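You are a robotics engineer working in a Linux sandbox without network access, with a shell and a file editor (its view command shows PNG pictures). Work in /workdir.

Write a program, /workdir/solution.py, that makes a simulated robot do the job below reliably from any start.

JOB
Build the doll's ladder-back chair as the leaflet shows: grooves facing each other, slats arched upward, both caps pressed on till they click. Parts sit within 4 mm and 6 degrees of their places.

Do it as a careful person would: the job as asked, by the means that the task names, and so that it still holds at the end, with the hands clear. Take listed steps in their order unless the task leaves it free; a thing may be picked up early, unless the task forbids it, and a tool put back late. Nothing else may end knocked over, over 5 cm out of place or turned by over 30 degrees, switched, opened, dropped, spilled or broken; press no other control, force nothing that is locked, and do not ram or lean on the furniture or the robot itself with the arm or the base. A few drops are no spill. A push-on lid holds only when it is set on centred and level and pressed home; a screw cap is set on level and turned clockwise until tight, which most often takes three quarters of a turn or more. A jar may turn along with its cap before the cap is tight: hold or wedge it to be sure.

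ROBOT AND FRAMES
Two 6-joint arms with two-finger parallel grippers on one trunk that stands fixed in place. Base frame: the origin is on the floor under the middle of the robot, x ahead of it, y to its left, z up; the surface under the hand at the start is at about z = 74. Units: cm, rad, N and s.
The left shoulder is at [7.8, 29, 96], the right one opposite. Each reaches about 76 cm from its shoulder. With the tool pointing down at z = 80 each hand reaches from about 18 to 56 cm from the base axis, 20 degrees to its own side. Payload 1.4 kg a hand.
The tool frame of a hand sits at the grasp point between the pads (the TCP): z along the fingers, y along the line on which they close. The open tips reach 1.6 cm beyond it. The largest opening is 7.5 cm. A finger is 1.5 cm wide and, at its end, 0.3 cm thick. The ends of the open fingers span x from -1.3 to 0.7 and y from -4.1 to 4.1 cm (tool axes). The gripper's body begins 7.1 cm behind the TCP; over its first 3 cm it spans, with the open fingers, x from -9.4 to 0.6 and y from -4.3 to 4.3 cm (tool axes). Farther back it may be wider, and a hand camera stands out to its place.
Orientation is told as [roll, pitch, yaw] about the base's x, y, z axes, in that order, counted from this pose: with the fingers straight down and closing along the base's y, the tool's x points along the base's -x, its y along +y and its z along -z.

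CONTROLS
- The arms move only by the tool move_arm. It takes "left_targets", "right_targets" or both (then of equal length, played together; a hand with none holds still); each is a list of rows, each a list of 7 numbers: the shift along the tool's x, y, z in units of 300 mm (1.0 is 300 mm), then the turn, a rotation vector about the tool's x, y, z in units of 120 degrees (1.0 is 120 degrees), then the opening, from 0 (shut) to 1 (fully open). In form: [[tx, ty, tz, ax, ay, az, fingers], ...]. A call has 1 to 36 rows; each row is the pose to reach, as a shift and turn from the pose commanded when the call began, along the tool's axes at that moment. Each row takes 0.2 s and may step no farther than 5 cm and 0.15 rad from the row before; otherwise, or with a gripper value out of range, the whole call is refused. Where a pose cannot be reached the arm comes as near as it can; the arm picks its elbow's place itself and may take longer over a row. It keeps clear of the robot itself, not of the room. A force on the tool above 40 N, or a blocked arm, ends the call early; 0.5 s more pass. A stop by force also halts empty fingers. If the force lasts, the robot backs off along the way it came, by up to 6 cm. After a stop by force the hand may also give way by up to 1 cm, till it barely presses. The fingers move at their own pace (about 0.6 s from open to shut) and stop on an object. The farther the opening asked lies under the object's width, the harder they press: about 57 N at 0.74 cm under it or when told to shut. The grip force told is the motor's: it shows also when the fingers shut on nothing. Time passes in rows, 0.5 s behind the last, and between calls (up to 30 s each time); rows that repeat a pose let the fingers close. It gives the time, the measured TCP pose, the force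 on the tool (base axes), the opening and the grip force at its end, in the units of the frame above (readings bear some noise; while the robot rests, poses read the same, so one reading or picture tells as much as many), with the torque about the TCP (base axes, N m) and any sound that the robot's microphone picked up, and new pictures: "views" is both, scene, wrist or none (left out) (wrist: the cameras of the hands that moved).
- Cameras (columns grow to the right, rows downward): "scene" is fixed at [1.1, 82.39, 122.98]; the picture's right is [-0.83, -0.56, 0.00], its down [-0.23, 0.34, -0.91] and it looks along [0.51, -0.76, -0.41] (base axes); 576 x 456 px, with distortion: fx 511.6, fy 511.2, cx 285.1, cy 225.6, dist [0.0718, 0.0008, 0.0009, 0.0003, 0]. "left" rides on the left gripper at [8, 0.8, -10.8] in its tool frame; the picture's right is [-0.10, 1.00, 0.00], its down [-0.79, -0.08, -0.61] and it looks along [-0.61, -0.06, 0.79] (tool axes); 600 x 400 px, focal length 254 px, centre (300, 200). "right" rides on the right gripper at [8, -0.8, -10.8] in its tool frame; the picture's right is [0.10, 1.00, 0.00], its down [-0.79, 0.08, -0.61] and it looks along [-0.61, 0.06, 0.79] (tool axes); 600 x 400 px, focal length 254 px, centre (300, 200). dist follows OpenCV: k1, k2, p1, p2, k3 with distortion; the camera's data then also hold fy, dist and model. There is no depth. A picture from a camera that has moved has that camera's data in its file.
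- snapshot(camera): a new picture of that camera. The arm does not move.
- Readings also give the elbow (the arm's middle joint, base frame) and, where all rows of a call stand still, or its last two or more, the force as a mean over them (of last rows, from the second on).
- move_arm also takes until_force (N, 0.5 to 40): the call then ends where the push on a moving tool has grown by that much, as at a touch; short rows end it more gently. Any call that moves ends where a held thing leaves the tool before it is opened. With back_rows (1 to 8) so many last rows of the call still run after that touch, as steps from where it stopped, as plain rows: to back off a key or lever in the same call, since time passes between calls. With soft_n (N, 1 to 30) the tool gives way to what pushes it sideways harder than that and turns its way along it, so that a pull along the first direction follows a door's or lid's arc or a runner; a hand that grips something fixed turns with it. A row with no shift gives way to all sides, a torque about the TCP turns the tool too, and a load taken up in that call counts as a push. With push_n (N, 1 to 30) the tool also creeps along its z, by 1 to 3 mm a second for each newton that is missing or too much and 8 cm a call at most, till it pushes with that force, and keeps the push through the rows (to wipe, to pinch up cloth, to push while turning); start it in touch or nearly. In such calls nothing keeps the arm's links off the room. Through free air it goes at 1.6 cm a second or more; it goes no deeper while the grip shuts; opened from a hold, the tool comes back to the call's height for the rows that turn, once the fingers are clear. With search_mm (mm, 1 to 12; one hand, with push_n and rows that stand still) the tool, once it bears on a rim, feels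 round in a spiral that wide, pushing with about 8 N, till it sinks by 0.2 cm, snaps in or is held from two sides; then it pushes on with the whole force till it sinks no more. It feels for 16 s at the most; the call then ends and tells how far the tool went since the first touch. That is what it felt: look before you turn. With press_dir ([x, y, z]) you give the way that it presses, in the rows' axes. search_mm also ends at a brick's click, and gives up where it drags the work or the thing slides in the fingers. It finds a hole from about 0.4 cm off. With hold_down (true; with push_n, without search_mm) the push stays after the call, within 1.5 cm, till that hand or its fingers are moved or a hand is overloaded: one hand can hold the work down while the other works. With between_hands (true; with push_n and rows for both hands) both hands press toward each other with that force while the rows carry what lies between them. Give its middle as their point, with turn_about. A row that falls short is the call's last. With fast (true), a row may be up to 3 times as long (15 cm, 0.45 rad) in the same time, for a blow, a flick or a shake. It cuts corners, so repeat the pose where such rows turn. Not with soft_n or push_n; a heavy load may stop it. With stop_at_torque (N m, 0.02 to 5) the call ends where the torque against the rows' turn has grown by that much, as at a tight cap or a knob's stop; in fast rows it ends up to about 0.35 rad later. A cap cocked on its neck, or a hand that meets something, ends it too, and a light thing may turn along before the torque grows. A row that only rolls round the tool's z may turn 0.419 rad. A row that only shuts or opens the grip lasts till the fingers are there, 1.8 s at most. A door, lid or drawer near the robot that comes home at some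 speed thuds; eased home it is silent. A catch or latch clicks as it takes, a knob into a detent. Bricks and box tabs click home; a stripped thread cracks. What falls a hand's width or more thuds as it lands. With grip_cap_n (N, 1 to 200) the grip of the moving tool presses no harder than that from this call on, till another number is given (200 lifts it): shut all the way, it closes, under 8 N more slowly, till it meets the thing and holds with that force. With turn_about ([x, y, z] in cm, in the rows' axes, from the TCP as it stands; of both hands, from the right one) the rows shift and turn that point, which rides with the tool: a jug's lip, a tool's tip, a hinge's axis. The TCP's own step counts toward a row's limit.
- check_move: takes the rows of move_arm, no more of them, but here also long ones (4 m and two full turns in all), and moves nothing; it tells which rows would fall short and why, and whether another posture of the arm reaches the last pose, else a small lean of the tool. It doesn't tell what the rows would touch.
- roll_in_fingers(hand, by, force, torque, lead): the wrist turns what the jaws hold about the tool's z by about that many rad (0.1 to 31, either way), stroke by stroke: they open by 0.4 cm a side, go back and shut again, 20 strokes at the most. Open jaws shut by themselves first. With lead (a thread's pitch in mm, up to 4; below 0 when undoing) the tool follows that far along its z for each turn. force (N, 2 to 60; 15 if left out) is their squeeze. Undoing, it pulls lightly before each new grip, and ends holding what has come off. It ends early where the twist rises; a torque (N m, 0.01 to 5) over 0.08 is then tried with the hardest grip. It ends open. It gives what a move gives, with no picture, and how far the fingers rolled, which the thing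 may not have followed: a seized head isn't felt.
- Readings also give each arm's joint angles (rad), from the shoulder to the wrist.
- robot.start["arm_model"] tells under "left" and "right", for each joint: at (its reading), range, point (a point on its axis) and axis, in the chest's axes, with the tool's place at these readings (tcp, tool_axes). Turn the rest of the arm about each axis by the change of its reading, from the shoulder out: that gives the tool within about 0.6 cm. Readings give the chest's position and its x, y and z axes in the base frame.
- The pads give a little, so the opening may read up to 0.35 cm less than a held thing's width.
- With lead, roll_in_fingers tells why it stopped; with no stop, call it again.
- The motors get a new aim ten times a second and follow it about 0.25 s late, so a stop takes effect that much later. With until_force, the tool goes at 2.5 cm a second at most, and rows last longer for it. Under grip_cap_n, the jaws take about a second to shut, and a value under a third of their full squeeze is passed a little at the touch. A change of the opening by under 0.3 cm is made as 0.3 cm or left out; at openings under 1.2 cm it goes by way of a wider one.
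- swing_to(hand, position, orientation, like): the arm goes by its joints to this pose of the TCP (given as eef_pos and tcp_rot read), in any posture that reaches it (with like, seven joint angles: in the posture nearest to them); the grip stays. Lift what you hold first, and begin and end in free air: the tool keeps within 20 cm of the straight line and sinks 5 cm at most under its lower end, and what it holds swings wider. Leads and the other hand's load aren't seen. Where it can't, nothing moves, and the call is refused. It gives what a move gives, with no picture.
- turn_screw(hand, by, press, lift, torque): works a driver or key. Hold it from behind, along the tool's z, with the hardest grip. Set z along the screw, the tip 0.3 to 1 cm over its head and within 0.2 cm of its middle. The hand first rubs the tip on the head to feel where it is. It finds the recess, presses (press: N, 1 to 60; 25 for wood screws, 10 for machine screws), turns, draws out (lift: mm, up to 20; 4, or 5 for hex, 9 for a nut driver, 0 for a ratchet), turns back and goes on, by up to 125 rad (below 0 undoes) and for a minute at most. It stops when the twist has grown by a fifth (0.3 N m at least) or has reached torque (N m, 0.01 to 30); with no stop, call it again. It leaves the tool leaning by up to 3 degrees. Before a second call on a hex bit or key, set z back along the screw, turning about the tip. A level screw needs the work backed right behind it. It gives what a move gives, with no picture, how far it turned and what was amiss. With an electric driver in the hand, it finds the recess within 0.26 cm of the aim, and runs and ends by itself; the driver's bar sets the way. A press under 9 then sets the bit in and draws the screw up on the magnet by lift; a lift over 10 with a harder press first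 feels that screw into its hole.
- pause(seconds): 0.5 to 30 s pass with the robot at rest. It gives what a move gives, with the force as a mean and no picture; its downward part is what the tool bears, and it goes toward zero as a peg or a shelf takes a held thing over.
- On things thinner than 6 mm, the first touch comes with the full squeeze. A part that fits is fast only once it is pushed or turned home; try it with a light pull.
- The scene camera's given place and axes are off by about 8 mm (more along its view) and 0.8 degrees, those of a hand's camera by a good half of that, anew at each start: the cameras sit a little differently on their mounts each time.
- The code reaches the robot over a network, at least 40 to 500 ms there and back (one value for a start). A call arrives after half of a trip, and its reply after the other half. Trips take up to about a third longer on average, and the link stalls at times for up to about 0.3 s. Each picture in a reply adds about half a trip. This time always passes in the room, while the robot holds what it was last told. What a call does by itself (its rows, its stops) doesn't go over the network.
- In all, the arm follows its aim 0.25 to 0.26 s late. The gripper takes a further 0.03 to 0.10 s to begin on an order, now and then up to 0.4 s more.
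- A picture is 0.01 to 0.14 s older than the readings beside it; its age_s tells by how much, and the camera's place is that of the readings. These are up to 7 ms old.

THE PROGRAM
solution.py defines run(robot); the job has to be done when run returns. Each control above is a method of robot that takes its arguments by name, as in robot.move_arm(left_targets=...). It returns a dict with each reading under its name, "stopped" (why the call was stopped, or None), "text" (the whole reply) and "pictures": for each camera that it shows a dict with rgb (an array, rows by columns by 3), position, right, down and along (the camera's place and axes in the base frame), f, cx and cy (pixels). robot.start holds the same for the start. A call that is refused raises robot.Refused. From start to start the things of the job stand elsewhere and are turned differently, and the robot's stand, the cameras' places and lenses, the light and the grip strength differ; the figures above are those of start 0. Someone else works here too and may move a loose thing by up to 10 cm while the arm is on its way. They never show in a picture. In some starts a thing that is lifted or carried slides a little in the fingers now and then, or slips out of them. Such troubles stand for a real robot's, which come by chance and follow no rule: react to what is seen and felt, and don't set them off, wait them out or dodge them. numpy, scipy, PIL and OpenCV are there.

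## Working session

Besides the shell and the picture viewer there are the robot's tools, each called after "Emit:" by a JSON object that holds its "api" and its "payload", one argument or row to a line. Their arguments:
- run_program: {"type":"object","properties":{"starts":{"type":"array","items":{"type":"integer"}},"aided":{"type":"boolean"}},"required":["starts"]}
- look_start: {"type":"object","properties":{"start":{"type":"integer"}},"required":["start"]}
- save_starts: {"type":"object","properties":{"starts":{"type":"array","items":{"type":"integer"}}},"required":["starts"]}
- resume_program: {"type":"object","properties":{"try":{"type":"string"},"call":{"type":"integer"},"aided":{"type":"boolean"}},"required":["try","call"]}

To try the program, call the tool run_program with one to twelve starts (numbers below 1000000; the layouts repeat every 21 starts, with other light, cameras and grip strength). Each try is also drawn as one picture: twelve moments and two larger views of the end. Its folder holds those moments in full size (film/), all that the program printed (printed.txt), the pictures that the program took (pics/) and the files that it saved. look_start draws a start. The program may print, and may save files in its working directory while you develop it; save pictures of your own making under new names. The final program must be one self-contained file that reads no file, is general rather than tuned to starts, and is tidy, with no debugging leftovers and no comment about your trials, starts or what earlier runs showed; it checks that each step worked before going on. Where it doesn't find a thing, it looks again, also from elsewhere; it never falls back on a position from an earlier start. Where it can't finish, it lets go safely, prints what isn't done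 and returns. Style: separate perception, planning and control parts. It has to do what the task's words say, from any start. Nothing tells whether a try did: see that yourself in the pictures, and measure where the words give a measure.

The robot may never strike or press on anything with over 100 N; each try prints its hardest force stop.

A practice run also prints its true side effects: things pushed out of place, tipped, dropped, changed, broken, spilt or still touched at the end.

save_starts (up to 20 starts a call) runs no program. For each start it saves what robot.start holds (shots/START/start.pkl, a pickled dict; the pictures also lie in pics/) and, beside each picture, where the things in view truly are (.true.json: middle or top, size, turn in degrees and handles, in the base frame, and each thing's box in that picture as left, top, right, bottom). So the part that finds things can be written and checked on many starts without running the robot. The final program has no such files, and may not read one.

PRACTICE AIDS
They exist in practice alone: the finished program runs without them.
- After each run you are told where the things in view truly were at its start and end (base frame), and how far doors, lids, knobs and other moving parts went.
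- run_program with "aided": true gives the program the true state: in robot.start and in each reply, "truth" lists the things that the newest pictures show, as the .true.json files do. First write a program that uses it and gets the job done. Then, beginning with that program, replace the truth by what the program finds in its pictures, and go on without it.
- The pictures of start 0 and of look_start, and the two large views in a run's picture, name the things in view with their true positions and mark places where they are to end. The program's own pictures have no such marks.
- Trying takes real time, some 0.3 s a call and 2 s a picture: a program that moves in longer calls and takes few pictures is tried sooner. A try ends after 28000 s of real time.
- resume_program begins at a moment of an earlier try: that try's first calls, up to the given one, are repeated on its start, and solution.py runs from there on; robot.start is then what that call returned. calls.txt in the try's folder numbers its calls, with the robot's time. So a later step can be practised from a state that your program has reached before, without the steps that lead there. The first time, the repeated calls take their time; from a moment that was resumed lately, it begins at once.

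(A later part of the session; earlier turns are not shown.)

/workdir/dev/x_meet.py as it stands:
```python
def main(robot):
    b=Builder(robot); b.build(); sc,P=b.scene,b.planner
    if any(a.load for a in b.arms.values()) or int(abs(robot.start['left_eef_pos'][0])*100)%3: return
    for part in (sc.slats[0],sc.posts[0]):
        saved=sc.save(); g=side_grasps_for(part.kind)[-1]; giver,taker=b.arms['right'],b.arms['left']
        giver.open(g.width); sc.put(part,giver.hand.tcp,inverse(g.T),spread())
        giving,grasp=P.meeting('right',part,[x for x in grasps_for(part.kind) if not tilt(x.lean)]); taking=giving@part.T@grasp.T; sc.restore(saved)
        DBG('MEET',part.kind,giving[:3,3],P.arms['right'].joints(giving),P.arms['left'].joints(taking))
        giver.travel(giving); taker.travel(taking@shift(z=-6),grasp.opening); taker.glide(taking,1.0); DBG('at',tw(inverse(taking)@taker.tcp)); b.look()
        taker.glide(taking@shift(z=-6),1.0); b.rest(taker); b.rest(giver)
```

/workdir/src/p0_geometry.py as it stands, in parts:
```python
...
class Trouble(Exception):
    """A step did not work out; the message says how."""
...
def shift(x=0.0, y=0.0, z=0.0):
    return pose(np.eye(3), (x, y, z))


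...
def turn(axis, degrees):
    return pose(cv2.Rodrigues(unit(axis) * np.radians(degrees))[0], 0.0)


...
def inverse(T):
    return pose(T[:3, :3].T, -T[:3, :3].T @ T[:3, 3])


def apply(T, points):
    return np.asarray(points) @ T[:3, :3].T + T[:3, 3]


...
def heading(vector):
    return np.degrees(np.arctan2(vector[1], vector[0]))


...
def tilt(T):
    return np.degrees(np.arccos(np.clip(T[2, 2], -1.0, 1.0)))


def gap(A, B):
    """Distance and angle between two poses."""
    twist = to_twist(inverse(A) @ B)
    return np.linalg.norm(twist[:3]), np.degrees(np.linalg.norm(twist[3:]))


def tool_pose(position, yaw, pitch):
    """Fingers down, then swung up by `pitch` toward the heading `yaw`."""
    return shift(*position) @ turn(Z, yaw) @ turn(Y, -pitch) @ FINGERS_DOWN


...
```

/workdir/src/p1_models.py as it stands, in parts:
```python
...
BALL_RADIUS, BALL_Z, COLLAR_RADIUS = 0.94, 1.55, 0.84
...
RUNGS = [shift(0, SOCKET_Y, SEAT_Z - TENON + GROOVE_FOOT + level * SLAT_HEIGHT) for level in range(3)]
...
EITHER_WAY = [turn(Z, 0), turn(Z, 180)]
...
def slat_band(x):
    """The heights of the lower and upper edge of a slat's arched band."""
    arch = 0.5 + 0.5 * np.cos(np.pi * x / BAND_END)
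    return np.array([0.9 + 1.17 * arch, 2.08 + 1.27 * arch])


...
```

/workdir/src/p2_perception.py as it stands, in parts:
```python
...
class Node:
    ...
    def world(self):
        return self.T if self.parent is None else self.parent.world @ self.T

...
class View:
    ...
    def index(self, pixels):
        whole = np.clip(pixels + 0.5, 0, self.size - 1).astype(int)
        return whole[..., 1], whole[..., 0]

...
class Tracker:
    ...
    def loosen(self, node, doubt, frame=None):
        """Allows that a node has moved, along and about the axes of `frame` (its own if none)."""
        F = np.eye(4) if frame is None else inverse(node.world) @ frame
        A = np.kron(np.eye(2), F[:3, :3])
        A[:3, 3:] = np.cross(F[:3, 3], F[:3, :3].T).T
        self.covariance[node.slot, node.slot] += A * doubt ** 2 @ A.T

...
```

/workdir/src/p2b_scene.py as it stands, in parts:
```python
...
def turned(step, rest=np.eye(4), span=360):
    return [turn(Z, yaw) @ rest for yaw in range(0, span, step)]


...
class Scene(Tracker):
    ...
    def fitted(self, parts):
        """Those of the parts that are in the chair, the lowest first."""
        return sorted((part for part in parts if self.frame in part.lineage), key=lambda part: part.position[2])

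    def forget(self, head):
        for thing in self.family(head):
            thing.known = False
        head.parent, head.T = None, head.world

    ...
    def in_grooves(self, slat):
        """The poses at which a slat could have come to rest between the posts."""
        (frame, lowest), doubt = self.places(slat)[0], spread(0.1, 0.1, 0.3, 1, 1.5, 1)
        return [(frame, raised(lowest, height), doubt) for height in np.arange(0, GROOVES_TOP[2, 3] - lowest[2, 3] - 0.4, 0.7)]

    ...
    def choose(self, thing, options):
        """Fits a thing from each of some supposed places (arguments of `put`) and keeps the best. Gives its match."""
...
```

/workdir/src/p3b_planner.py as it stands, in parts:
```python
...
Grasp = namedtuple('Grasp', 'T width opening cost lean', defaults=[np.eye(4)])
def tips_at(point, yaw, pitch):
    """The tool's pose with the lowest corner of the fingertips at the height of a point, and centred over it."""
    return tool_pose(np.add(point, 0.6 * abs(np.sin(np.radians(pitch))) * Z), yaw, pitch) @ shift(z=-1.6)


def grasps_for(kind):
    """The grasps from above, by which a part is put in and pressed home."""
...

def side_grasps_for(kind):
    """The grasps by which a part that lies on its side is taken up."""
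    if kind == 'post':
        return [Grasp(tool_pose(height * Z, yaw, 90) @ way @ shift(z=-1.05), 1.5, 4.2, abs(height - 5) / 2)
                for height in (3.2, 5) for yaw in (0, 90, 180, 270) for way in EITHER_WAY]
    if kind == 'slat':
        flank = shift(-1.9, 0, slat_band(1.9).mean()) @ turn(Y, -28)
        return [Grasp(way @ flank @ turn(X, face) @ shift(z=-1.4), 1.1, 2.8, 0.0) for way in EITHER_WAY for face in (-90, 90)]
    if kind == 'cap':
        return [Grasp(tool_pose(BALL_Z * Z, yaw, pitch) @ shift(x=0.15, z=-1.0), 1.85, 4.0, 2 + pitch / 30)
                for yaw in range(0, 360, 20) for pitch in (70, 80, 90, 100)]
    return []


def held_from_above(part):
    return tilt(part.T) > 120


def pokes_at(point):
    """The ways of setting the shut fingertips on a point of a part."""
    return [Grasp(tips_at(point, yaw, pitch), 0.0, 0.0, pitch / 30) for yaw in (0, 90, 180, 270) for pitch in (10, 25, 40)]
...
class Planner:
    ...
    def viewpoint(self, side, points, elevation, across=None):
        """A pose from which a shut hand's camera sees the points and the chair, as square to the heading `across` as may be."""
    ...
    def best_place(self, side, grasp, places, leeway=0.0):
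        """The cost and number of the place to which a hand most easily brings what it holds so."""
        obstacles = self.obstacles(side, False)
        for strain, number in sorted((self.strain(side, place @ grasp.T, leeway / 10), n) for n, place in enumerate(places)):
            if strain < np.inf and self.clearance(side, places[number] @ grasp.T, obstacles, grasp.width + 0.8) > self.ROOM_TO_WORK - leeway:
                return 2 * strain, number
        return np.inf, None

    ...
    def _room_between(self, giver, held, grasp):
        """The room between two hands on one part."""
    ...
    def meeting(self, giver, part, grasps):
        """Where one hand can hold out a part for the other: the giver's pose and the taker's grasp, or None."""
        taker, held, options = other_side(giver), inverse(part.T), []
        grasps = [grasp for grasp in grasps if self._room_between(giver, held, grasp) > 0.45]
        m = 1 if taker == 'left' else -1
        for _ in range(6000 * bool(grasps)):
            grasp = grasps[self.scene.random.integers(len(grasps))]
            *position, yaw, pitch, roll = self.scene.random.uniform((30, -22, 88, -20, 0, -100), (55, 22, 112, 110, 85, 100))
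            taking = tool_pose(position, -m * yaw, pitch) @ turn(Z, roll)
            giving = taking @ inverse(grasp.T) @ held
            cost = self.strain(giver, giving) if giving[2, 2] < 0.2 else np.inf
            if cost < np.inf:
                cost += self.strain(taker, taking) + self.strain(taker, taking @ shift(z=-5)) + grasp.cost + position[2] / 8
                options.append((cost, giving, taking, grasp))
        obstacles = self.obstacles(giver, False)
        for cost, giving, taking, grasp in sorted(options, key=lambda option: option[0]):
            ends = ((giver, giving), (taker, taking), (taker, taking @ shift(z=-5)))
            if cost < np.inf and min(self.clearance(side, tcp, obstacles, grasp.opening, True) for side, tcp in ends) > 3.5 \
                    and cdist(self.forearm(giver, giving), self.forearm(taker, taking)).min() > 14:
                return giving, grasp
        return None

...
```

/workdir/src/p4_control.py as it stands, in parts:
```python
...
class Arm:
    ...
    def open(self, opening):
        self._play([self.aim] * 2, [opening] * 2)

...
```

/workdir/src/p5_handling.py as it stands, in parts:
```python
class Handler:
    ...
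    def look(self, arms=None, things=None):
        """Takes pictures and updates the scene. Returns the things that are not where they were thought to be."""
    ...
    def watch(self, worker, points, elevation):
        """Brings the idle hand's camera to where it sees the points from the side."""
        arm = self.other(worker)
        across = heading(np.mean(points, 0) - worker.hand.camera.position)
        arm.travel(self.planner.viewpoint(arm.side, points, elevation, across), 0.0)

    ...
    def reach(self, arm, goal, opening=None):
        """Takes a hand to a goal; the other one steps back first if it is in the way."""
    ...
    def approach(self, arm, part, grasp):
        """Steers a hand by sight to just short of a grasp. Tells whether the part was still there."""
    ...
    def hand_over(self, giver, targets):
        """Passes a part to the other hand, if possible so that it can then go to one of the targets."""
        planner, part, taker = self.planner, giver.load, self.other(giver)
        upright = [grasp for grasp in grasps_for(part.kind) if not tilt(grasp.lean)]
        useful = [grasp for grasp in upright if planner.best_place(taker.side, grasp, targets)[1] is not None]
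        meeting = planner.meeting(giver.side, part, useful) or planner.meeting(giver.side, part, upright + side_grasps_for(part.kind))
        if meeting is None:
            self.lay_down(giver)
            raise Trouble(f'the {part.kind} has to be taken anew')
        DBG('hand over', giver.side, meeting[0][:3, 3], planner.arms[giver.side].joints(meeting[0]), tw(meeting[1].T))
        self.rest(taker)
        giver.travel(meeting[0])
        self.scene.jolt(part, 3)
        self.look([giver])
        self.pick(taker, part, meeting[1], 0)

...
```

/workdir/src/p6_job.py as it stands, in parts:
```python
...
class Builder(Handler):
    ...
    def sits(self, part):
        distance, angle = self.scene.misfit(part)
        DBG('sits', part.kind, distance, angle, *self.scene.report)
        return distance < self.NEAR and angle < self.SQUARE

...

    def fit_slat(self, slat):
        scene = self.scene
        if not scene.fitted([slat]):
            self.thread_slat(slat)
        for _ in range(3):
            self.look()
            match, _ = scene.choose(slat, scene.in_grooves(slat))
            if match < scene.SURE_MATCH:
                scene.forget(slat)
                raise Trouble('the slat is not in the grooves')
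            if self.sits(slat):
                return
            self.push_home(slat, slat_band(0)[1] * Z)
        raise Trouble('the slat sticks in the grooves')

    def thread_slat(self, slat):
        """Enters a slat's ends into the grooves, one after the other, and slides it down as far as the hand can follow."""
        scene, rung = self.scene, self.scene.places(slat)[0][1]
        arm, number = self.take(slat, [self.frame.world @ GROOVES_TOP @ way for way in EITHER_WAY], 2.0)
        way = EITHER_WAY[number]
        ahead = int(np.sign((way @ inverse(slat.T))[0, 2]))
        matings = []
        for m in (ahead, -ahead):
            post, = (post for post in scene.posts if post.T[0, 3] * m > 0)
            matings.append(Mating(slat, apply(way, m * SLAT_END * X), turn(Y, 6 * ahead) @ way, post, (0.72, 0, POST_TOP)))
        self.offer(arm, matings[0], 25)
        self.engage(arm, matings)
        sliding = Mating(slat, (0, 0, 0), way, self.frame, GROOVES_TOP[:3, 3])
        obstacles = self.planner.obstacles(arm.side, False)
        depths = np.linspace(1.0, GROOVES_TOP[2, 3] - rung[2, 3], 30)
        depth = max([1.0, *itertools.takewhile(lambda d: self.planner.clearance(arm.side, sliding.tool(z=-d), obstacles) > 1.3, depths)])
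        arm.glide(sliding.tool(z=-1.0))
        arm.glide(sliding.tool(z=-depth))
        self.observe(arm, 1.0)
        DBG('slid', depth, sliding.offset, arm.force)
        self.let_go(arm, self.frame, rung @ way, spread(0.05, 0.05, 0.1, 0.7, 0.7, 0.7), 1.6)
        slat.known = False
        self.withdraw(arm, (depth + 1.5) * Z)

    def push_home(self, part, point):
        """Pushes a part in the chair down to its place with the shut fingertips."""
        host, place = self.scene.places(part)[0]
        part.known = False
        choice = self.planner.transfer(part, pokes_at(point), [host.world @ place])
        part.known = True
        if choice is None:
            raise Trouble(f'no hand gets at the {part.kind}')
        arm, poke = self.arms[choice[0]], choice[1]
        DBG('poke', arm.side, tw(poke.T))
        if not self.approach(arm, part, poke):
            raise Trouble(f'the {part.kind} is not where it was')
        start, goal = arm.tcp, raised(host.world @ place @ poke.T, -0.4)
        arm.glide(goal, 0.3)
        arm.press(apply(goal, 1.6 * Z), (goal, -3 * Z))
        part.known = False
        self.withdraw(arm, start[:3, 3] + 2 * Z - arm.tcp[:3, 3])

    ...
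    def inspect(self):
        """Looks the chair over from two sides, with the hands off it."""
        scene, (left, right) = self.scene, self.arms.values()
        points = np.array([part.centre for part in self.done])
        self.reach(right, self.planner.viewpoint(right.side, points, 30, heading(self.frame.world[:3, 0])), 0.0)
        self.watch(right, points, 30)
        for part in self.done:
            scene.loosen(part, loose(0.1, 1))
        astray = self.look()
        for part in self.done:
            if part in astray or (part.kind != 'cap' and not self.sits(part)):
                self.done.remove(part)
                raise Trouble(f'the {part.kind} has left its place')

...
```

```bash
cd /workdir && python - <<'E'
p='src/p3b_planner.py'; s=open(p).read()
a=s.index('def side_grasps_for'); b=s.index('def held_from_above')
s=s[:a]+'''def side_grasps_for(kind):
    """The grasps by which a part that lies on its side is taken up."""
    if kind == 'cap':
        return [Grasp(tool_pose(BALL_Z * Z, yaw, pitch) @ shift(x=0.15, z=-1.0), 1.85, 4.0, 2 + pitch / 30)
                for yaw in range(0, 360, 20) for pitch in (70, 80, 90, 100)]
    if kind == 'post':
        spots = [roll @ shift(z=height) @ turn(Y, 90) @ way for roll in turned(90) for height in (3.2, 5) for way in EITHER_WAY]
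        width, depth, most_lean = 1.5, 0.55, 15
    elif kind == 'slat':
        flank = shift(1.9, 0, slat_band(1.9).mean()) @ turn(Y, 28)
        spots = [way @ flank @ turn(X, face) for way in EITHER_WAY for face in (-90, 90)]
        width, depth, most_lean = 1.1, 0.2, 8
    else:
        return []
    return [Grasp(spot @ tips_at(-depth * Z, 0, pitch), width, width + 1.8, abs(pitch) / 15 + abs(lean) / 4,
                  spot @ turn(X, lean) @ inverse(spot))
            for spot in spots for pitch in (-15, 0, 15, 30) for lean in (0, -most_lean, most_lean)]


'''+s[b:]
open(p,'w').write(s)

p='src/p5_handling.py'; s=open(p).read()
s=s.replace('''        upright = [grasp for grasp in grasps_for(part.kind) if not tilt(grasp.lean)]
        useful = [grasp for grasp in upright if planner.best_place(taker.side, grasp, targets)[1] is not None]
        meeting = planner.meeting(giver.side, part, useful) or planner.meeting(giver.side, part, upright + side_grasps_for(part.kind))
''','''        grasps = grasps_for(part.kind)
        useful = [grasp for grasp in grasps if planner.best_place(taker.side, grasp, targets)[1] is not None]
        meeting = planner.meeting(giver.side, part, useful) or planner.meeting(giver.side, part, grasps + side_grasps_for(part.kind))
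''')
open(p,'w').write(s)
p='src/p3b_planner.py'; s=open(p).read()
s=s.replace("for grasp in grasps if self._room_between(","for grasp in grasps if gap(grasp.lean, np.eye(4))[1] < 1 and self._room_between(")
open(p,'w').write(s)

p='src/p6_job.py'; s=open(p).read()
a=s.index('    def fit_slat'); b=s.index('    def thread_slat')
s=s[:a]+'''    def face_chair(self):
        """Brings the right hand's camera square before the chair's back."""
        back = apply(self.frame.world, [apply(rung, (x, -1, 2)) for rung in RUNGS for x in (-2.5, 2.5)])
        self.reach(self.arms['right'], self.planner.viewpoint('right', back, 25, heading(self.frame.world[:3, 0])), 0.0)
        return back

    def fit_slat(self, slat):
        scene = self.scene
        if scene.fitted([slat]):
            self.face_chair()
        else:
            self.thread_slat(slat)
        for _ in range(3):
            slat.known = False
            self.look()
            if scene.choose(slat, scene.in_grooves(slat))[0] < scene.FAIR_MATCH:
                scene.forget(slat)
                raise Trouble('the slat is not in the grooves')
            if self.sits(slat):
                return
            self.push_home(slat, slat_band(0)[1] * Z)
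            self.face_chair()
        raise Trouble('the slat sticks in the grooves')

'''+s[b:]
s=s.replace('''        if not self.approach(arm, part, poke):
            raise Trouble(f'the {part.kind} is not where it was')
        start, goal''','''        self.approach(arm, part, poke)
        start, goal''')
s=s.replace('''        scene, (left, right) = self.scene, self.arms.values()
        points = np.array([part.centre for part in self.done])
        self.reach(right, self.planner.viewpoint(right.side, points, 30, heading(self.frame.world[:3, 0])), 0.0)
        self.watch(right, points, 30)
        for part in self.done:
            scene.loosen(part''','''        self.watch(self.arms['right'], self.face_chair(), 30)
        for part in self.done:
            self.scene.loosen(part''')
open(p,'w').write(s)
E
dev/build.sh dev dev/x_meet.py; cd dev;  export OMP_NUM_THREADS=1 OPENBLAS_NUM_THREADS=1; (timeout 560 python toy.py 0:stick4,drop5 > ../tmp/o1 2>&1 & timeout 560 python toy.py 3:drop3 > ../tmp/o2 2>&1; wait); cat ../tmp/o1 ../tmp/o2
```

```text
2047 solution.py
Setback: the held thing left the tool.
Setback: the slat has to be taken anew.
Setback: the slat is not where it was.
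The chair is built.
0:stick4,drop5 cpu 256 calls 262 pics 168 in chair: 8 snapped 2
Setback: the held thing left the tool.
Setback: no hand can take the cap as it lies.
Setback: no hand can take the cap as it lies.
Setback: no hand can take the cap as it lies.
Setback: no hand can take the cap as it lies.
Setback: no hand can take the cap as it lies.
Not done: cap, pad.
3:drop3 cpu 226 calls 185 pics 141 in chair: 6 snapped 1
```

Emit:
{"api": "run_program", "payload": {
  "starts": [0,1,2,4,5,6,7,8,11,12,13,18],
  "aided": true
}}

```text
start 0: the program ran to its end; ended at 724 s after 337 calls; force stops 1, the hardest at 40 N; side effects: dollchair slat0 is still touched; picture: runs/013_start0/film.png
truly, at the start (base frame, cm): doll chair frame middle [51.3, 9.6, 78.2], turned 40.0 degrees; grooved post middle [52.6, 34.6, 82.6], turned 176.0 degrees; grooved post middle [52.1, -18.8, 82.6], turned 167.0 degrees; arched slat middle [40.4, 46.5, 76.6], turned -94.0 degrees; arched slat middle [47.3, 46.0, 76.6], turned -94.0 degrees; arched slat middle [54.3, 45.5, 76.6], turned -94.0 degrees; seat pad middle [46.9, -26.3, 75.7], turned 148.0 degrees; post cap middle [30.9, 40.5, 75.2], turned 72.0 degrees; post cap middle [35.0, -18.3, 76.0], turned -107.0 degrees; parts board middle [44.9, -23.3, 75.3], turned -103.0 degrees; parts board middle [47.0, 41.0, 75.3], turned -94.0 degrees
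truly, at the end (base frame, cm): doll chair frame middle [34.6, 1.8, 78.2], turned -41.0 degrees; grooved post middle [40.1, 1.7, 88.4], turned 139.0 degrees; grooved post middle [33.8, 7.3, 88.4], turned -42.0 degrees; arched slat middle [28.3, 24.6, 100.5], turned -156.0 degrees; arched slat middle [37.0, 4.5, 89.9], turned 139.0 degrees; arched slat middle [37.0, 4.5, 86.3], turned 138.0 degrees; seat pad middle [46.8, -26.3, 75.7], turned 148.0 degrees; post cap middle [30.9, 40.5, 75.2], turned 72.0 degrees; post cap middle [34.9, -18.3, 76.0], turned -107.0 degrees; parts board middle [44.8, -23.2, 75.3], turned -103.0 degrees; parts board middle [46.9, 41.0, 75.3], turned -94.0 degrees
Setback: stopped in row 7 (left hand): the held thing left the tool; the commanded pose is now the measured one.
Setback: no hand gets a good hold of the slat.
Setback: stopped in row 13 (left hand): the held thing left the tool; the commanded pose is now the measured one.
Setback: stopped in row 4 (left hand): the force on the tool passed its limit at 40 N (the readings are from after the stop); the commanded pose is now the measured one.
Setback: no hand can take the slat as it lies.
Setback: no hand can take the slat as it lies.
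Not done: slat, cap, cap, pad.
=P.meeting('right',part,[x for x in grasps_for(part.kind) if not tilt(x.lean)]); taking=giving@part.T@grasp.T; sc.restore(saved)
    ^^^^^^^^^^^^
TypeError: cannot unpack non-iterable NoneType object

calls 338 pics 133 wall 1894 cpu 153

start 1: the program ran to its end; ended at 1298 s after 591 calls; force stops 0; side effects: dollchair pad is still touched; picture: runs/013_start1/film.png
truly, at the start (base frame, cm): doll chair frame middle [55.8, -8.5, 78.2], turned 169.0 degrees; grooved post middle [58.6, 20.3, 82.6], turned -168.0 degrees; grooved post middle [54.5, -28.4, 82.6], turned 173.0 degrees; arched slat middle [43.6, 28.4, 76.6], turned -78.0 degrees; arched slat middle [50.5, 29.8, 76.6], turned -78.0 degrees; arched slat middle [57.3, 31.3, 76.6], turned -78.0 degrees; seat pad middle [46.8, -33.4, 75.7], turned 7.0 degrees; post cap middle [48.8, 22.1, 76.0], turned -105.0 degrees; post cap middle [37.7, -41.0, 76.0], turned -172.0 degrees; parts board middle [47.8, -33.6, 75.3], turned -97.0 degrees; parts board middle [51.5, 24.9, 75.3], turned -78.0 degrees
truly, at the end (base frame, cm): doll chair frame middle [35.2, 1.2, 78.2], turned -42.0 degrees; grooved post middle [34.5, 6.7, 88.4], turned -43.0 degrees; grooved post middle [40.8, 1.1, 88.4], turned 138.0 degrees; arched slat middle [37.7, 3.9, 93.5], turned -42.0 degrees; arched slat middle [37.7, 3.9, 89.9], turned -42.0 degrees; arched slat middle [37.7, 3.8, 86.3], turned -42.0 degrees; seat pad middle [28.8, -26.2, 101.8], turned 7.0 degrees; post cap middle [40.8, 1.1, 96.7], turned 122.0 degrees; post cap middle [34.5, 6.7, 96.7], turned -99.0 degrees; parts board middle [47.8, -33.5, 75.3], turned -97.0 degrees; parts board middle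 [51.4, 24.9, 75.3], turned -78.0 degrees
Setback: the frame is not where it was.
Setback: stopped in row 13 (right hand): the held thing left the tool; the commanded pose is now the measured one.
Setback: stopped in row 7 (left hand): the held thing left the tool; the commanded pose is now the measured one.
Setback: the cap has yet to be pressed home.
Setback: the pad does not go in.
Setback: the pad does not go in.
Not done: pad.
calls 592 pics 297 wall 3082 cpu 279

start 2: the program ran to its end; ended at 1007 s after 479 calls; force stops 1, the hardest at 40 N; side effects: none; picture: runs/013_start2/film.png
truly, at the start (base frame, cm): doll chair frame middle [54.8, -4.0, 78.2], turned -132.0 degrees; grooved post middle [55.6, 25.7, 82.6], turned -175.0 degrees; grooved post middle [57.4, -22.3, 82.6], turned 176.0 degrees; arched slat middle [41.8, 35.6, 76.6], turned -85.0 degrees; arched slat middle [48.8, 36.2, 76.6], turned -85.0 degrees; arched slat middle [55.7, 36.7, 76.6], turned -85.0 degrees; seat pad middle [53.2, -37.1, 75.7], turned 151.0 degrees; post cap middle [43.8, 42.2, 76.0], turned 157.0 degrees; post cap middle [42.7, -28.7, 76.0], turned 58.0 degrees; parts board middle [51.0, -27.9, 75.3], turned -94.0 degrees; parts board middle [49.2, 31.2, 75.3], turned -85.0 degrees
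truly, at the end (base frame, cm): doll chair frame middle [33.4, -8.0, 78.3], turned -9.0 degrees; grooved post middle [37.6, -5.9, 89.0], turned 171.0 degrees; grooved post middle [28.8, -4.5, 88.5], turned -9.0 degrees; arched slat middle [41.1, -16.7, 76.2], turned 89.0 degrees; arched slat middle [33.0, -5.3, 89.2], turned 170.0 degrees; arched slat middle [33.3, -5.0, 86.3], turned 172.0 degrees; seat pad middle [33.0, -9.0, 82.8], turned 171.0 degrees; post cap middle [37.3, -6.7, 97.2], turned 124.0 degrees; post cap middle [27.8, -5.1, 96.7], turned 147.0 degrees; parts board middle [49.1, 31.2, 75.3], turned -86.0 degrees; parts board middle [51.0, -27.9, 75.3], turned -94.0 degrees
Setback: stopped in row 15 (right hand): the held thing left the tool; the commanded pose is now the measured one.
Setback: the post has left its place.
Setback: the fingers did not close on the frame.
Setback: stopped in row 7 (left hand): the arm was blocked (hand on something outside); the commanded pose is now the measured one.
Setback: stopped in row 21 (left hand): the force on the tool passed its limit at 40 N (the readings are from after the stop); the commanded pose is now the measured one.
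    raise LinAlgError("SVD did not converge")
numpy.linalg.LinAlgError: SVD did not converge

calls 480 pics 234 wall 2801 cpu 577

start 4: the program ran to its end; ended at 193 s after 87 calls; force stops 7, the hardest at 57 N; side effects: dollchair left is still touched; picture: runs/013_start4/film.png
truly, at the start (base frame, cm): doll chair frame middle [51.2, 9.1, 78.2], turned -10.0 degrees; grooved post middle [51.2, 35.6, 82.6], turned -164.0 degrees; grooved post middle [52.3, -15.1, 82.6], turned -178.0 degrees; arched slat middle [35.6, 42.4, 76.6], turned -74.0 degrees; arched slat middle [42.3, 44.4, 76.6], turned -74.0 degrees; arched slat middle [49.1, 46.4, 76.6], turned -74.0 degrees; seat pad middle [42.5, -21.5, 75.7], turned -68.0 degrees; post cap middle [46.3, 30.3, 76.0], turned 1.0 degrees; post cap middle [56.8, -23.9, 76.0], turned -150.0 degrees; parts board middle [43.8, 39.6, 75.3], turned -74.0 degrees; parts board middle [46.5, -21.3, 75.3], turned -88.0 degrees
truly, at the end (base frame, cm): doll chair frame middle [35.5, 1.2, 78.2], turned -91.0 degrees; grooved post middle [43.3, 48.7, 82.7], turned -169.0 degrees; grooved post middle [39.2, 5.3, 88.4], turned -91.0 degrees; arched slat middle [28.6, 57.3, 76.6], turned -79.0 degrees; arched slat middle [35.3, 58.5, 76.6], turned -79.0 degrees; arched slat middle [42.2, 59.8, 76.6], turned -79.0 degrees; seat pad middle [42.4, -21.5, 75.7], turned -68.0 degrees; post cap middle [37.2, 43.8, 76.0], turned -5.0 degrees; post cap middle [56.7, -23.9, 76.0], turned -150.0 degrees; parts board middle [36.4, 53.6, 75.3], turned -79.0 degrees; parts board middle [46.4, -21.3, 75.3], turned -88.0 degrees; leaflet middle [73.8, 9.0, 87.3], turned -94.0 degrees
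Setback: stopped in row 34 (left hand): the force on the tool passed its limit at 46 N (the readings are from after the stop); the commanded pose is now the measured one.
Setback: stopped in row 20 (left hand): the force on the tool passed its limit at 42 N (the readings are from after the stop); the commanded pose is now the measured one.
Setback: stopped in row 20 (left hand): the force on the tool passed its limit at 40 N (the readings are from after the stop); the commanded pose is now the measured one.
Setback: stopped in row 18 (left hand): the force on the tool passed its limit at 43 N (the readings are from after the stop); the commanded pose is now the measured one.
Setback: stopped in row 9 (left hand): the force on the tool passed its limit at 52 N (the readings are from after the stop); the commanded pose is now the measured one.
Setback: stopped in row 3 (left hand): the force on the tool passed its limit at 57 N (the readings are from after the stop); the commanded pose is now the measured one.
f.reply['stopped'])
<run_path>.Trouble: stopped in row 2 (left hand): the force on the tool passed its limit at 40 N (the readings are from after the stop); the commanded pose is now the measured one

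calls 88 pics 39 wall 542 cpu 51

start 5: the program ran to its end; ended at 631 s after 345 calls; force stops 0; side effects: none; picture: runs/013_start5/film.png
truly, at the start (base frame, cm): doll chair frame middle [52.9, -2.6, 78.2], turned 23.0 degrees; grooved post middle [53.2, 26.7, 82.6], turned -180.0 degrees; grooved post middle [53.3, -20.5, 82.6], turned -179.0 degrees; arched slat middle [40.1, 37.6, 76.6], turned -90.0 degrees; arched slat middle [47.1, 37.7, 76.6], turned -90.0 degrees; arched slat middle [54.1, 37.7, 76.6], turned -90.0 degrees; seat pad middle [47.5, -36.3, 75.7], turned 21.0 degrees; post cap middle [50.5, 33.7, 76.0], turned 51.0 degrees; post cap middle [57.9, -33.6, 76.0], turned -165.0 degrees; parts board middle [47.1, 32.7, 75.3], turned -90.0 degrees; parts board middle [47.4, -26.5, 75.3], turned -89.0 degrees
truly, at the end (base frame, cm): doll chair frame middle [35.5, -0.6, 78.2], turned -43.0 degrees; grooved post middle [41.0, -0.9, 88.4], turned 137.0 degrees; grooved post middle [34.9, 4.9, 88.4], turned -43.0 degrees; arched slat middle [38.0, 2.0, 93.5], turned 137.0 degrees; arched slat middle [38.0, 2.0, 89.9], turned 137.0 degrees; arched slat middle [38.0, 2.0, 86.3], turned 137.0 degrees; seat pad middle [47.5, -36.3, 75.7], turned 21.0 degrees; post cap middle [50.4, 33.7, 76.0], turned 51.0 degrees; post cap middle [34.9, 4.9, 96.7], turned -105.0 degrees
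Setback: stopped in row 3 (right hand): the arm was blocked (hand on the other arm); the commanded pose is now the measured one.
Setback: the cap has slipped out.
Setback: no hand can take the cap as it lies.
Setback: no hand can take the cap as it lies.
Setback: no hand can take the cap as it lies.
Setback: no hand can take the cap as it lies.
Not done: cap, pad.
=P.meeting('right',part,[x for x in grasps_for(part.kind) if not tilt(x.lean)]); taking=giving@part.T@grasp.T; sc.restore(saved)
    ^^^^^^^^^^^^
TypeError: cannot unpack non-iterable NoneType object

calls 346 pics 144 wall 1704 cpu 163

start 6: the program ran to its end; ended at 1202 s after 448 calls; force stops 1, the hardest at 44 N; side effects: dollchair cap0 on the floor; picture: runs/013_start6/film.png
truly, at the start (base frame, cm): doll chair frame middle [55.0, 12.2, 78.2], turned -96.0 degrees; grooved post middle [52.1, 31.9, 82.6], turned -180.0 degrees; grooved post middle [52.0, -13.0, 82.6], turned -178.0 degrees; arched slat middle [39.1, 42.8, 76.6], turned -90.0 degrees; arched slat middle [46.1, 42.8, 76.6], turned -90.0 degrees; arched slat middle [53.1, 42.9, 76.6], turned -90.0 degrees; seat pad middle [42.2, -30.3, 75.7], turned -115.0 degrees; post cap middle [30.6, 37.3, 75.2], turned 114.0 degrees; post cap middle [36.4, -17.9, 76.0], turned -48.0 degrees; parts board middle [46.2, -19.2, 75.3], turned -88.0 degrees; parts board middle [46.1, 37.8, 75.3], turned -90.0 degrees
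truly, at the end (base frame, cm): doll chair frame middle [35.2, -0.2, 78.2], turned -31.0 degrees; grooved post middle [40.7, 0.7, 88.4], turned 149.0 degrees; grooved post middle [33.5, 5.0, 88.4], turned -31.0 degrees; arched slat middle [37.1, 2.8, 93.5], turned 149.0 degrees; arched slat middle [37.1, 2.8, 89.9], turned 149.0 degrees; arched slat middle [37.1, 2.9, 86.3], turned 149.0 degrees; seat pad middle [42.2, -30.3, 75.7], turned -115.0 degrees; post cap middle [33.5, 5.0, 96.7], turned -1.0 degrees; parts board middle [37.6, 46.5, 75.3], turned 155.0 degrees; parts board middle [46.1, -19.2, 75.3], turned -88.0 degrees
Setback: stopped in row 6 (left hand): the force on the tool passed its limit at 44 N (the readings are from after the stop) (hand on the robot's body); the commanded pose is now the measured one.
Setback: the fingers did not close on the cap.
Setback: the cap is not where it was.
Setback: the fingers did not close on the cap.
Setback: could not find the board, cap.
Setback: stopped in row 5 (left hand): the held thing left the tool; the commanded pose is now the measured one.
Not done: cap, pad.
=P.meeting('right',part,[x for x in grasps_for(part.kind) if not tilt(x.lean)]); taking=giving@part.T@grasp.T; sc.restore(saved)
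    ^^^^^^^^^^^^
TypeError: cannot unpack non-iterable NoneType object

calls 449 pics 205 wall 2857 cpu 451

start 7: the program ran to its end; ended at 758 s after 413 calls; force stops 0; side effects: none; picture: runs/013_start7/film.png
truly, at the start (base frame, cm): doll chair frame middle [49.6, -8.5, 78.2], turned 87.0 degrees; grooved post middle [52.3, 20.5, 82.6], turned 179.0 degrees; grooved post middle [53.5, -27.1, 82.6], turned 166.0 degrees; arched slat middle [39.4, 31.7, 76.6], turned -91.0 degrees; arched slat middle [46.4, 31.6, 76.6], turned -91.0 degrees; arched slat middle [53.4, 31.5, 76.6], turned -91.0 degrees; seat pad middle [46.3, -41.1, 75.7], turned 131.0 degrees; post cap middle [48.1, 24.2, 76.0], turned 60.0 degrees; post cap middle [58.8, -22.9, 76.0], turned 156.0 degrees; parts board middle [46.2, -31.4, 75.3], turned -104.0 degrees; parts board middle [46.4, 26.6, 75.3], turned -91.0 degrees
truly, at the end (base frame, cm): doll chair frame middle [35.8, -0.8, 78.2], turned -42.0 degrees; grooved post middle [41.4, -0.9, 88.4], turned 138.0 degrees; grooved post middle [35.1, 4.7, 88.4], turned -42.0 degrees; arched slat middle [38.2, 1.9, 93.5], turned 138.0 degrees; arched slat middle [38.2, 1.9, 89.9], turned 139.0 degrees; arched slat middle [38.2, 1.9, 86.3], turned 138.0 degrees; seat pad middle [35.3, -1.4, 82.8], turned 138.0 degrees; post cap middle [35.1, 4.7, 96.7], turned 34.0 degrees; post cap middle [41.4, -0.9, 96.7], turned -163.0 degrees; parts board middle [46.2, -31.4, 75.3], turned -104.0 degrees; parts board middle [46.3, 26.6, 75.3], turned -91.0 degrees
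The chair is built.
calls 414 pics 192 wall 2112 cpu 202

start 8: the program ran to its end; ended at 499 s after 216 calls; force stops 0; side effects: none; picture: runs/013_start8/film.png
truly, at the start (base frame, cm): doll chair frame middle [55.1, 0.7, 78.2], turned -72.0 degrees; grooved post middle [50.6, 26.9, 82.6], turned 176.0 degrees; grooved post middle [51.1, -21.4, 82.6], turned -179.0 degrees; arched slat middle [38.5, 38.8, 76.6], turned -94.0 degrees; arched slat middle [45.5, 38.3, 76.6], turned -94.0 degrees; arched slat middle [52.5, 37.7, 76.6], turned -94.0 degrees; seat pad middle [44.7, -35.2, 75.7], turned 147.0 degrees; post cap middle [61.2, 25.2, 75.2], turned -12.0 degrees; post cap middle [34.3, -21.1, 76.0], turned -127.0 degrees; parts board middle [45.2, -27.4, 75.3], turned -89.0 degrees; parts board middle [45.1, 33.3, 75.3], turned -94.0 degrees
truly, at the end (base frame, cm): doll chair frame middle [36.6, -1.3, 78.2], turned -101.0 degrees; grooved post middle [49.0, -9.0, 74.7], turned 82.0 degrees; grooved post middle [40.9, 2.1, 88.4], turned -101.0 degrees; arched slat middle [38.5, 38.8, 76.6], turned -94.0 degrees; arched slat middle [45.4, 38.3, 76.6], turned -94.0 degrees; arched slat middle [52.4, 37.7, 76.6], turned -94.0 degrees; seat pad middle [44.7, -35.2, 75.7], turned 147.0 degrees; post cap middle [61.2, 25.2, 75.2], turned -12.0 degrees; post cap middle [34.2, -21.2, 76.0], turned -127.0 degrees; parts board middle [45.1, -27.4, 75.3], turned -89.0 degrees; parts board middle [45.1, 33.3, 75.3], turned -94.0 degrees
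Setback: the post is not home in its socket.
Setback: the post is not where it was.
Setback: the fingers did not close on the post.
Setback: the fingers did not close on the post.
Setback: the fingers did not close on the post.
Setback: the fingers did not close on the post.
Not done: post, slat, slat, slat, cap, cap, pad.
calls 217 pics 88 wall 1300 cpu 189

start 11: the program ran to its end; ended at 1039 s after 522 calls; force stops 0; side effects: none; picture: runs/013_start11/film.png
truly, at the start (base frame, cm): doll chair frame middle [53.2, -4.5, 78.2], turned -35.0 degrees; grooved post middle [48.9, 23.6, 82.6], turned 173.0 degrees; grooved post middle [50.7, -22.1, 82.6], turned -170.0 degrees; arched slat middle [37.4, 36.1, 76.6], turned -97.0 degrees; arched slat middle [44.3, 35.2, 76.6], turned -97.0 degrees; arched slat middle [51.3, 34.4, 76.6], turned -97.0 degrees; seat pad middle [44.1, -40.4, 75.7], turned -154.0 degrees; post cap middle [37.4, 29.1, 76.0], turned -41.0 degrees; post cap middle [38.0, -31.1, 76.0], turned -94.0 degrees; parts board middle [43.7, 30.3, 75.3], turned -97.0 degrees; parts board middle [45.8, -29.0, 75.3], turned -80.0 degrees
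truly, at the end (base frame, cm): doll chair frame middle [34.5, -3.1, 78.2], turned -39.0 degrees; grooved post middle [40.0, -2.9, 88.4], turned 141.0 degrees; grooved post middle [33.5, 2.4, 88.4], turned -39.0 degrees; arched slat middle [51.8, 4.7, 74.2], turned -92.0 degrees; arched slat middle [34.6, 2.8, 74.2], turned 71.0 degrees; arched slat middle [36.7, -0.2, 86.3], turned 142.0 degrees; seat pad middle [34.2, -3.5, 83.1], turned 141.0 degrees; post cap middle [33.5, 2.4, 96.7], turned -88.0 degrees; post cap middle [40.0, -2.9, 96.7], turned -57.0 degrees; parts board middle [43.6, 30.3, 75.3], turned -97.0 degrees; parts board middle [45.8, -29.0, 75.3], turned -80.0 degrees
Setback: the pad does not go in.
Setback: the pad does not go in.
Setback: the pad does not lie flat in the seat.
Setback: no hand can take the pad as it lies.
Setback: no hand can take the pad as it lies.
Setback: no hand can take the pad as it lies.
Not done: pad.
calls 523 pics 271 wall 2623 cpu 256

start 12: the program ran to its end; ended at 496 s after 227 calls; force stops 0; side effects: none; picture: runs/013_start12/film.png
truly, at the start (base frame, cm): doll chair frame middle [55.2, -1.4, 78.2], turned 25.0 degrees; grooved post middle [52.5, 26.4, 82.6], turned -170.0 degrees; grooved post middle [53.8, -26.0, 82.6], turned 166.0 degrees; arched slat middle [37.8, 35.0, 76.6], turned -80.0 degrees; arched slat middle [44.7, 36.2, 76.6], turned -80.0 degrees; arched slat middle [51.5, 37.4, 76.6], turned -80.0 degrees; seat pad middle [45.9, -32.4, 75.7], turned -2.0 degrees; post cap middle [47.9, 23.4, 76.0], turned -14.0 degrees; post cap middle [49.0, -13.1, 75.2], turned -82.0 degrees; parts board middle [45.5, 31.3, 75.3], turned -80.0 degrees; parts board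 middle [46.6, -30.5, 75.3], turned -104.0 degrees
truly, at the end (base frame, cm): doll chair frame middle [38.0, -2.2, 78.2], turned -89.0 degrees; grooved post middle [37.2, 7.2, 79.3], turned 19.0 degrees; grooved post middle [41.6, 2.0, 88.4], turned -89.0 degrees; arched slat middle [37.7, 35.0, 76.6], turned -80.0 degrees; arched slat middle [44.6, 36.2, 76.6], turned -80.0 degrees; arched slat middle [51.5, 37.4, 76.6], turned -80.0 degrees; seat pad middle [45.8, -32.3, 75.7], turned -2.0 degrees; post cap middle [47.8, 23.4, 76.0], turned -14.0 degrees; post cap middle [49.0, -13.1, 75.2], turned -82.0 degrees; parts board middle [45.4, 31.3, 75.3], turned -80.0 degrees; parts board middle [46.5, -30.4, 75.3], turned -103.0 degrees
Setback: the post does not go in.
Setback: stopped in row 18 (left hand): the held thing left the tool; the commanded pose is now the measured one.
Setback: the fingers did not close on the post.
Setback: the fingers did not close on the post.
Setback: the fingers did not close on the post.
Setback: the fingers did not close on the post.
Not done: post, slat, slat, slat, cap, cap, pad.
calls 228 pics 106 wall 1366 cpu 135

start 13: the program ran to its end; ended at 962 s after 481 calls; force stops 0; side effects: none; picture: runs/013_start13/film.png
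truly, at the start (base frame, cm): doll chair frame middle [53.4, 2.5, 78.2], turned 70.0 degrees; grooved post middle [52.9, 29.2, 82.6], turned -177.0 degrees; grooved post middle [51.9, -17.0, 82.6], turned -175.0 degrees; arched slat middle [39.4, 39.6, 76.6], turned -87.0 degrees; arched slat middle [46.4, 39.9, 76.6], turned -87.0 degrees; arched slat middle [53.4, 40.3, 76.6], turned -87.0 degrees; seat pad middle [43.1, -29.9, 75.7], turned 176.0 degrees; post cap middle [32.4, 31.2, 75.2], turned -69.0 degrees; post cap middle [52.6, -23.8, 76.0], turned -100.0 degrees; parts board middle [46.4, -23.5, 75.3], turned -85.0 degrees; parts board middle [46.6, 34.9, 75.3], turned -87.0 degrees
truly, at the end (base frame, cm): doll chair frame middle [35.3, -0.8, 78.2], turned -43.0 degrees; grooved post middle [40.9, -1.2, 88.5], turned 137.0 degrees; grooved post middle [34.6, 4.8, 88.5], turned -43.0 degrees; arched slat middle [37.6, 1.8, 93.5], turned 135.0 degrees; arched slat middle [37.5, 1.9, 89.9], turned 135.0 degrees; arched slat middle [37.7, 1.8, 86.3], turned 137.0 degrees; seat pad middle [43.0, -29.9, 75.7], turned 176.0 degrees; post cap middle [32.4, 31.2, 75.2], turned -69.0 degrees; post cap middle [34.4, 4.9, 96.7], turned -46.0 degrees; parts board middle [46.4, -23.5, 75.3], turned -85.0 degrees
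Setback: the fingers did not close on the cap.
Setback: the fingers did not close on the cap.
Setback: the fingers did not close on the cap.
Setback: the fingers did not close on the cap.
Setback: the fingers did not close on the cap.
Setback: the fingers did not close on the cap.
Not done: cap, pad.
calls 482 pics 183 wall 2130 cpu 172

start 18: the program ran to its end; ended at 249 s after 81 calls; force stops 0; side effects: dollchair frame on the floor; dollchair post1 is still touched; picture: runs/013_start18/film.png
truly, at the start (base frame, cm): doll chair frame middle [53.7, 10.1, 78.2], turned -151.0 degrees; grooved post middle [60.0, 28.2, 82.6], turned -170.0 degrees; grooved post middle [56.3, -19.0, 82.6], turned 170.0 degrees; arched slat middle [45.3, 36.8, 76.6], turned -80.0 degrees; arched slat middle [52.2, 38.0, 76.6], turned -80.0 degrees; arched slat middle [59.1, 39.3, 76.6], turned -80.0 degrees; seat pad middle [50.1, -34.1, 75.7], turned 129.0 degrees; post cap middle [43.4, 22.0, 76.0], turned 154.0 degrees; post cap middle [49.1, -16.8, 76.0], turned 4.0 degrees; parts board middle [49.3, -23.8, 75.3], turned -100.0 degrees; parts board middle [53.1, 33.1, 75.3], turned -80.0 degrees
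truly, at the end (base frame, cm): doll chair frame middle [41.6, 9.2, 5.0], turned -81.0 degrees; grooved post middle [60.0, 28.2, 82.6], turned -170.0 degrees; grooved post middle [26.2, -26.1, 95.6], turned -174.0 degrees; arched slat middle [45.3, 36.8, 76.6], turned -80.0 degrees; arched slat middle [52.2, 38.0, 76.6], turned -80.0 degrees; arched slat middle [59.1, 39.3, 76.6], turned -80.0 degrees; seat pad middle [50.0, -34.1, 75.7], turned 129.0 degrees; post cap middle [43.4, 22.0, 76.0], turned 154.0 degrees; post cap middle [49.1, -16.8, 76.0], turned 4.0 degrees; parts board middle [49.2, -23.8, 75.3], turned -100.0 degrees; parts board middle [53.1, 33.1, 75.3], turned -80.0 degrees
Setback: the frame is not where it was.
Setback: stopped in row 6 (left hand): the held thing left the tool; the commanded pose is now the measured one.
Setback: the frame is not where it was.
Setback: stopped in row 19 (left hand): the arm was blocked (arm near the robot's body); the commanded pose is now the measured one.
Setback: the frame is not where it was.
Setback: the frame is not where it was.
Not done: post, post, slat, slat, slat, cap, cap, pad.
calls 82 pics 30 wall 802 cpu 173
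```

```bash
cd /workdir; ls; wc -l src/*; ls runs | tail -30; ls dev
```

```text
__pycache__
dev
pics
runs
shots
solution.py
src
src_v1
start0
tmp
  119 src/p0_geometry.py
  236 src/p1_models.py
  403 src/p2_perception.py
  219 src/p2b_scene.py
   67 src/p3a_kin.py
  335 src/p3b_planner.py
  117 src/p4_control.py
  253 src/p5_handling.py
  236 src/p6_job.py
 1985 total
005_start0
006_start0
007_start0
008_start2
008_start3
009_start0
010_start0
010_start1
010_start4
010_start5
010_start7
010_start8
011_start0
011_start1
011_start10
011_start2
011_start6
011_start9
013_start0
013_start1
013_start11
013_start12
013_start13
013_start18
013_start2
013_start4
013_start5
013_start6
013_start7
013_start8
ba.py
base.py
build.sh
c1.py
c2.py
c3.py
c4.py
d1.py
d2.py
e1.py
e2.py
e3.py
e4.py
e5.py
fake.py
j1.py
k1.py
lag.py
lib.py
mont.py
plot.py
r1.py
r2.py
show.py
t1.py
t10.py
t11.py
t12.py
t2.py
t3.py
t4.py
t5.py
t6.py
t7.py
t8.py
t9.py
toy.py
vis0.py
wrap.py
x_meet.py
x_post.py
x_survey.py
```

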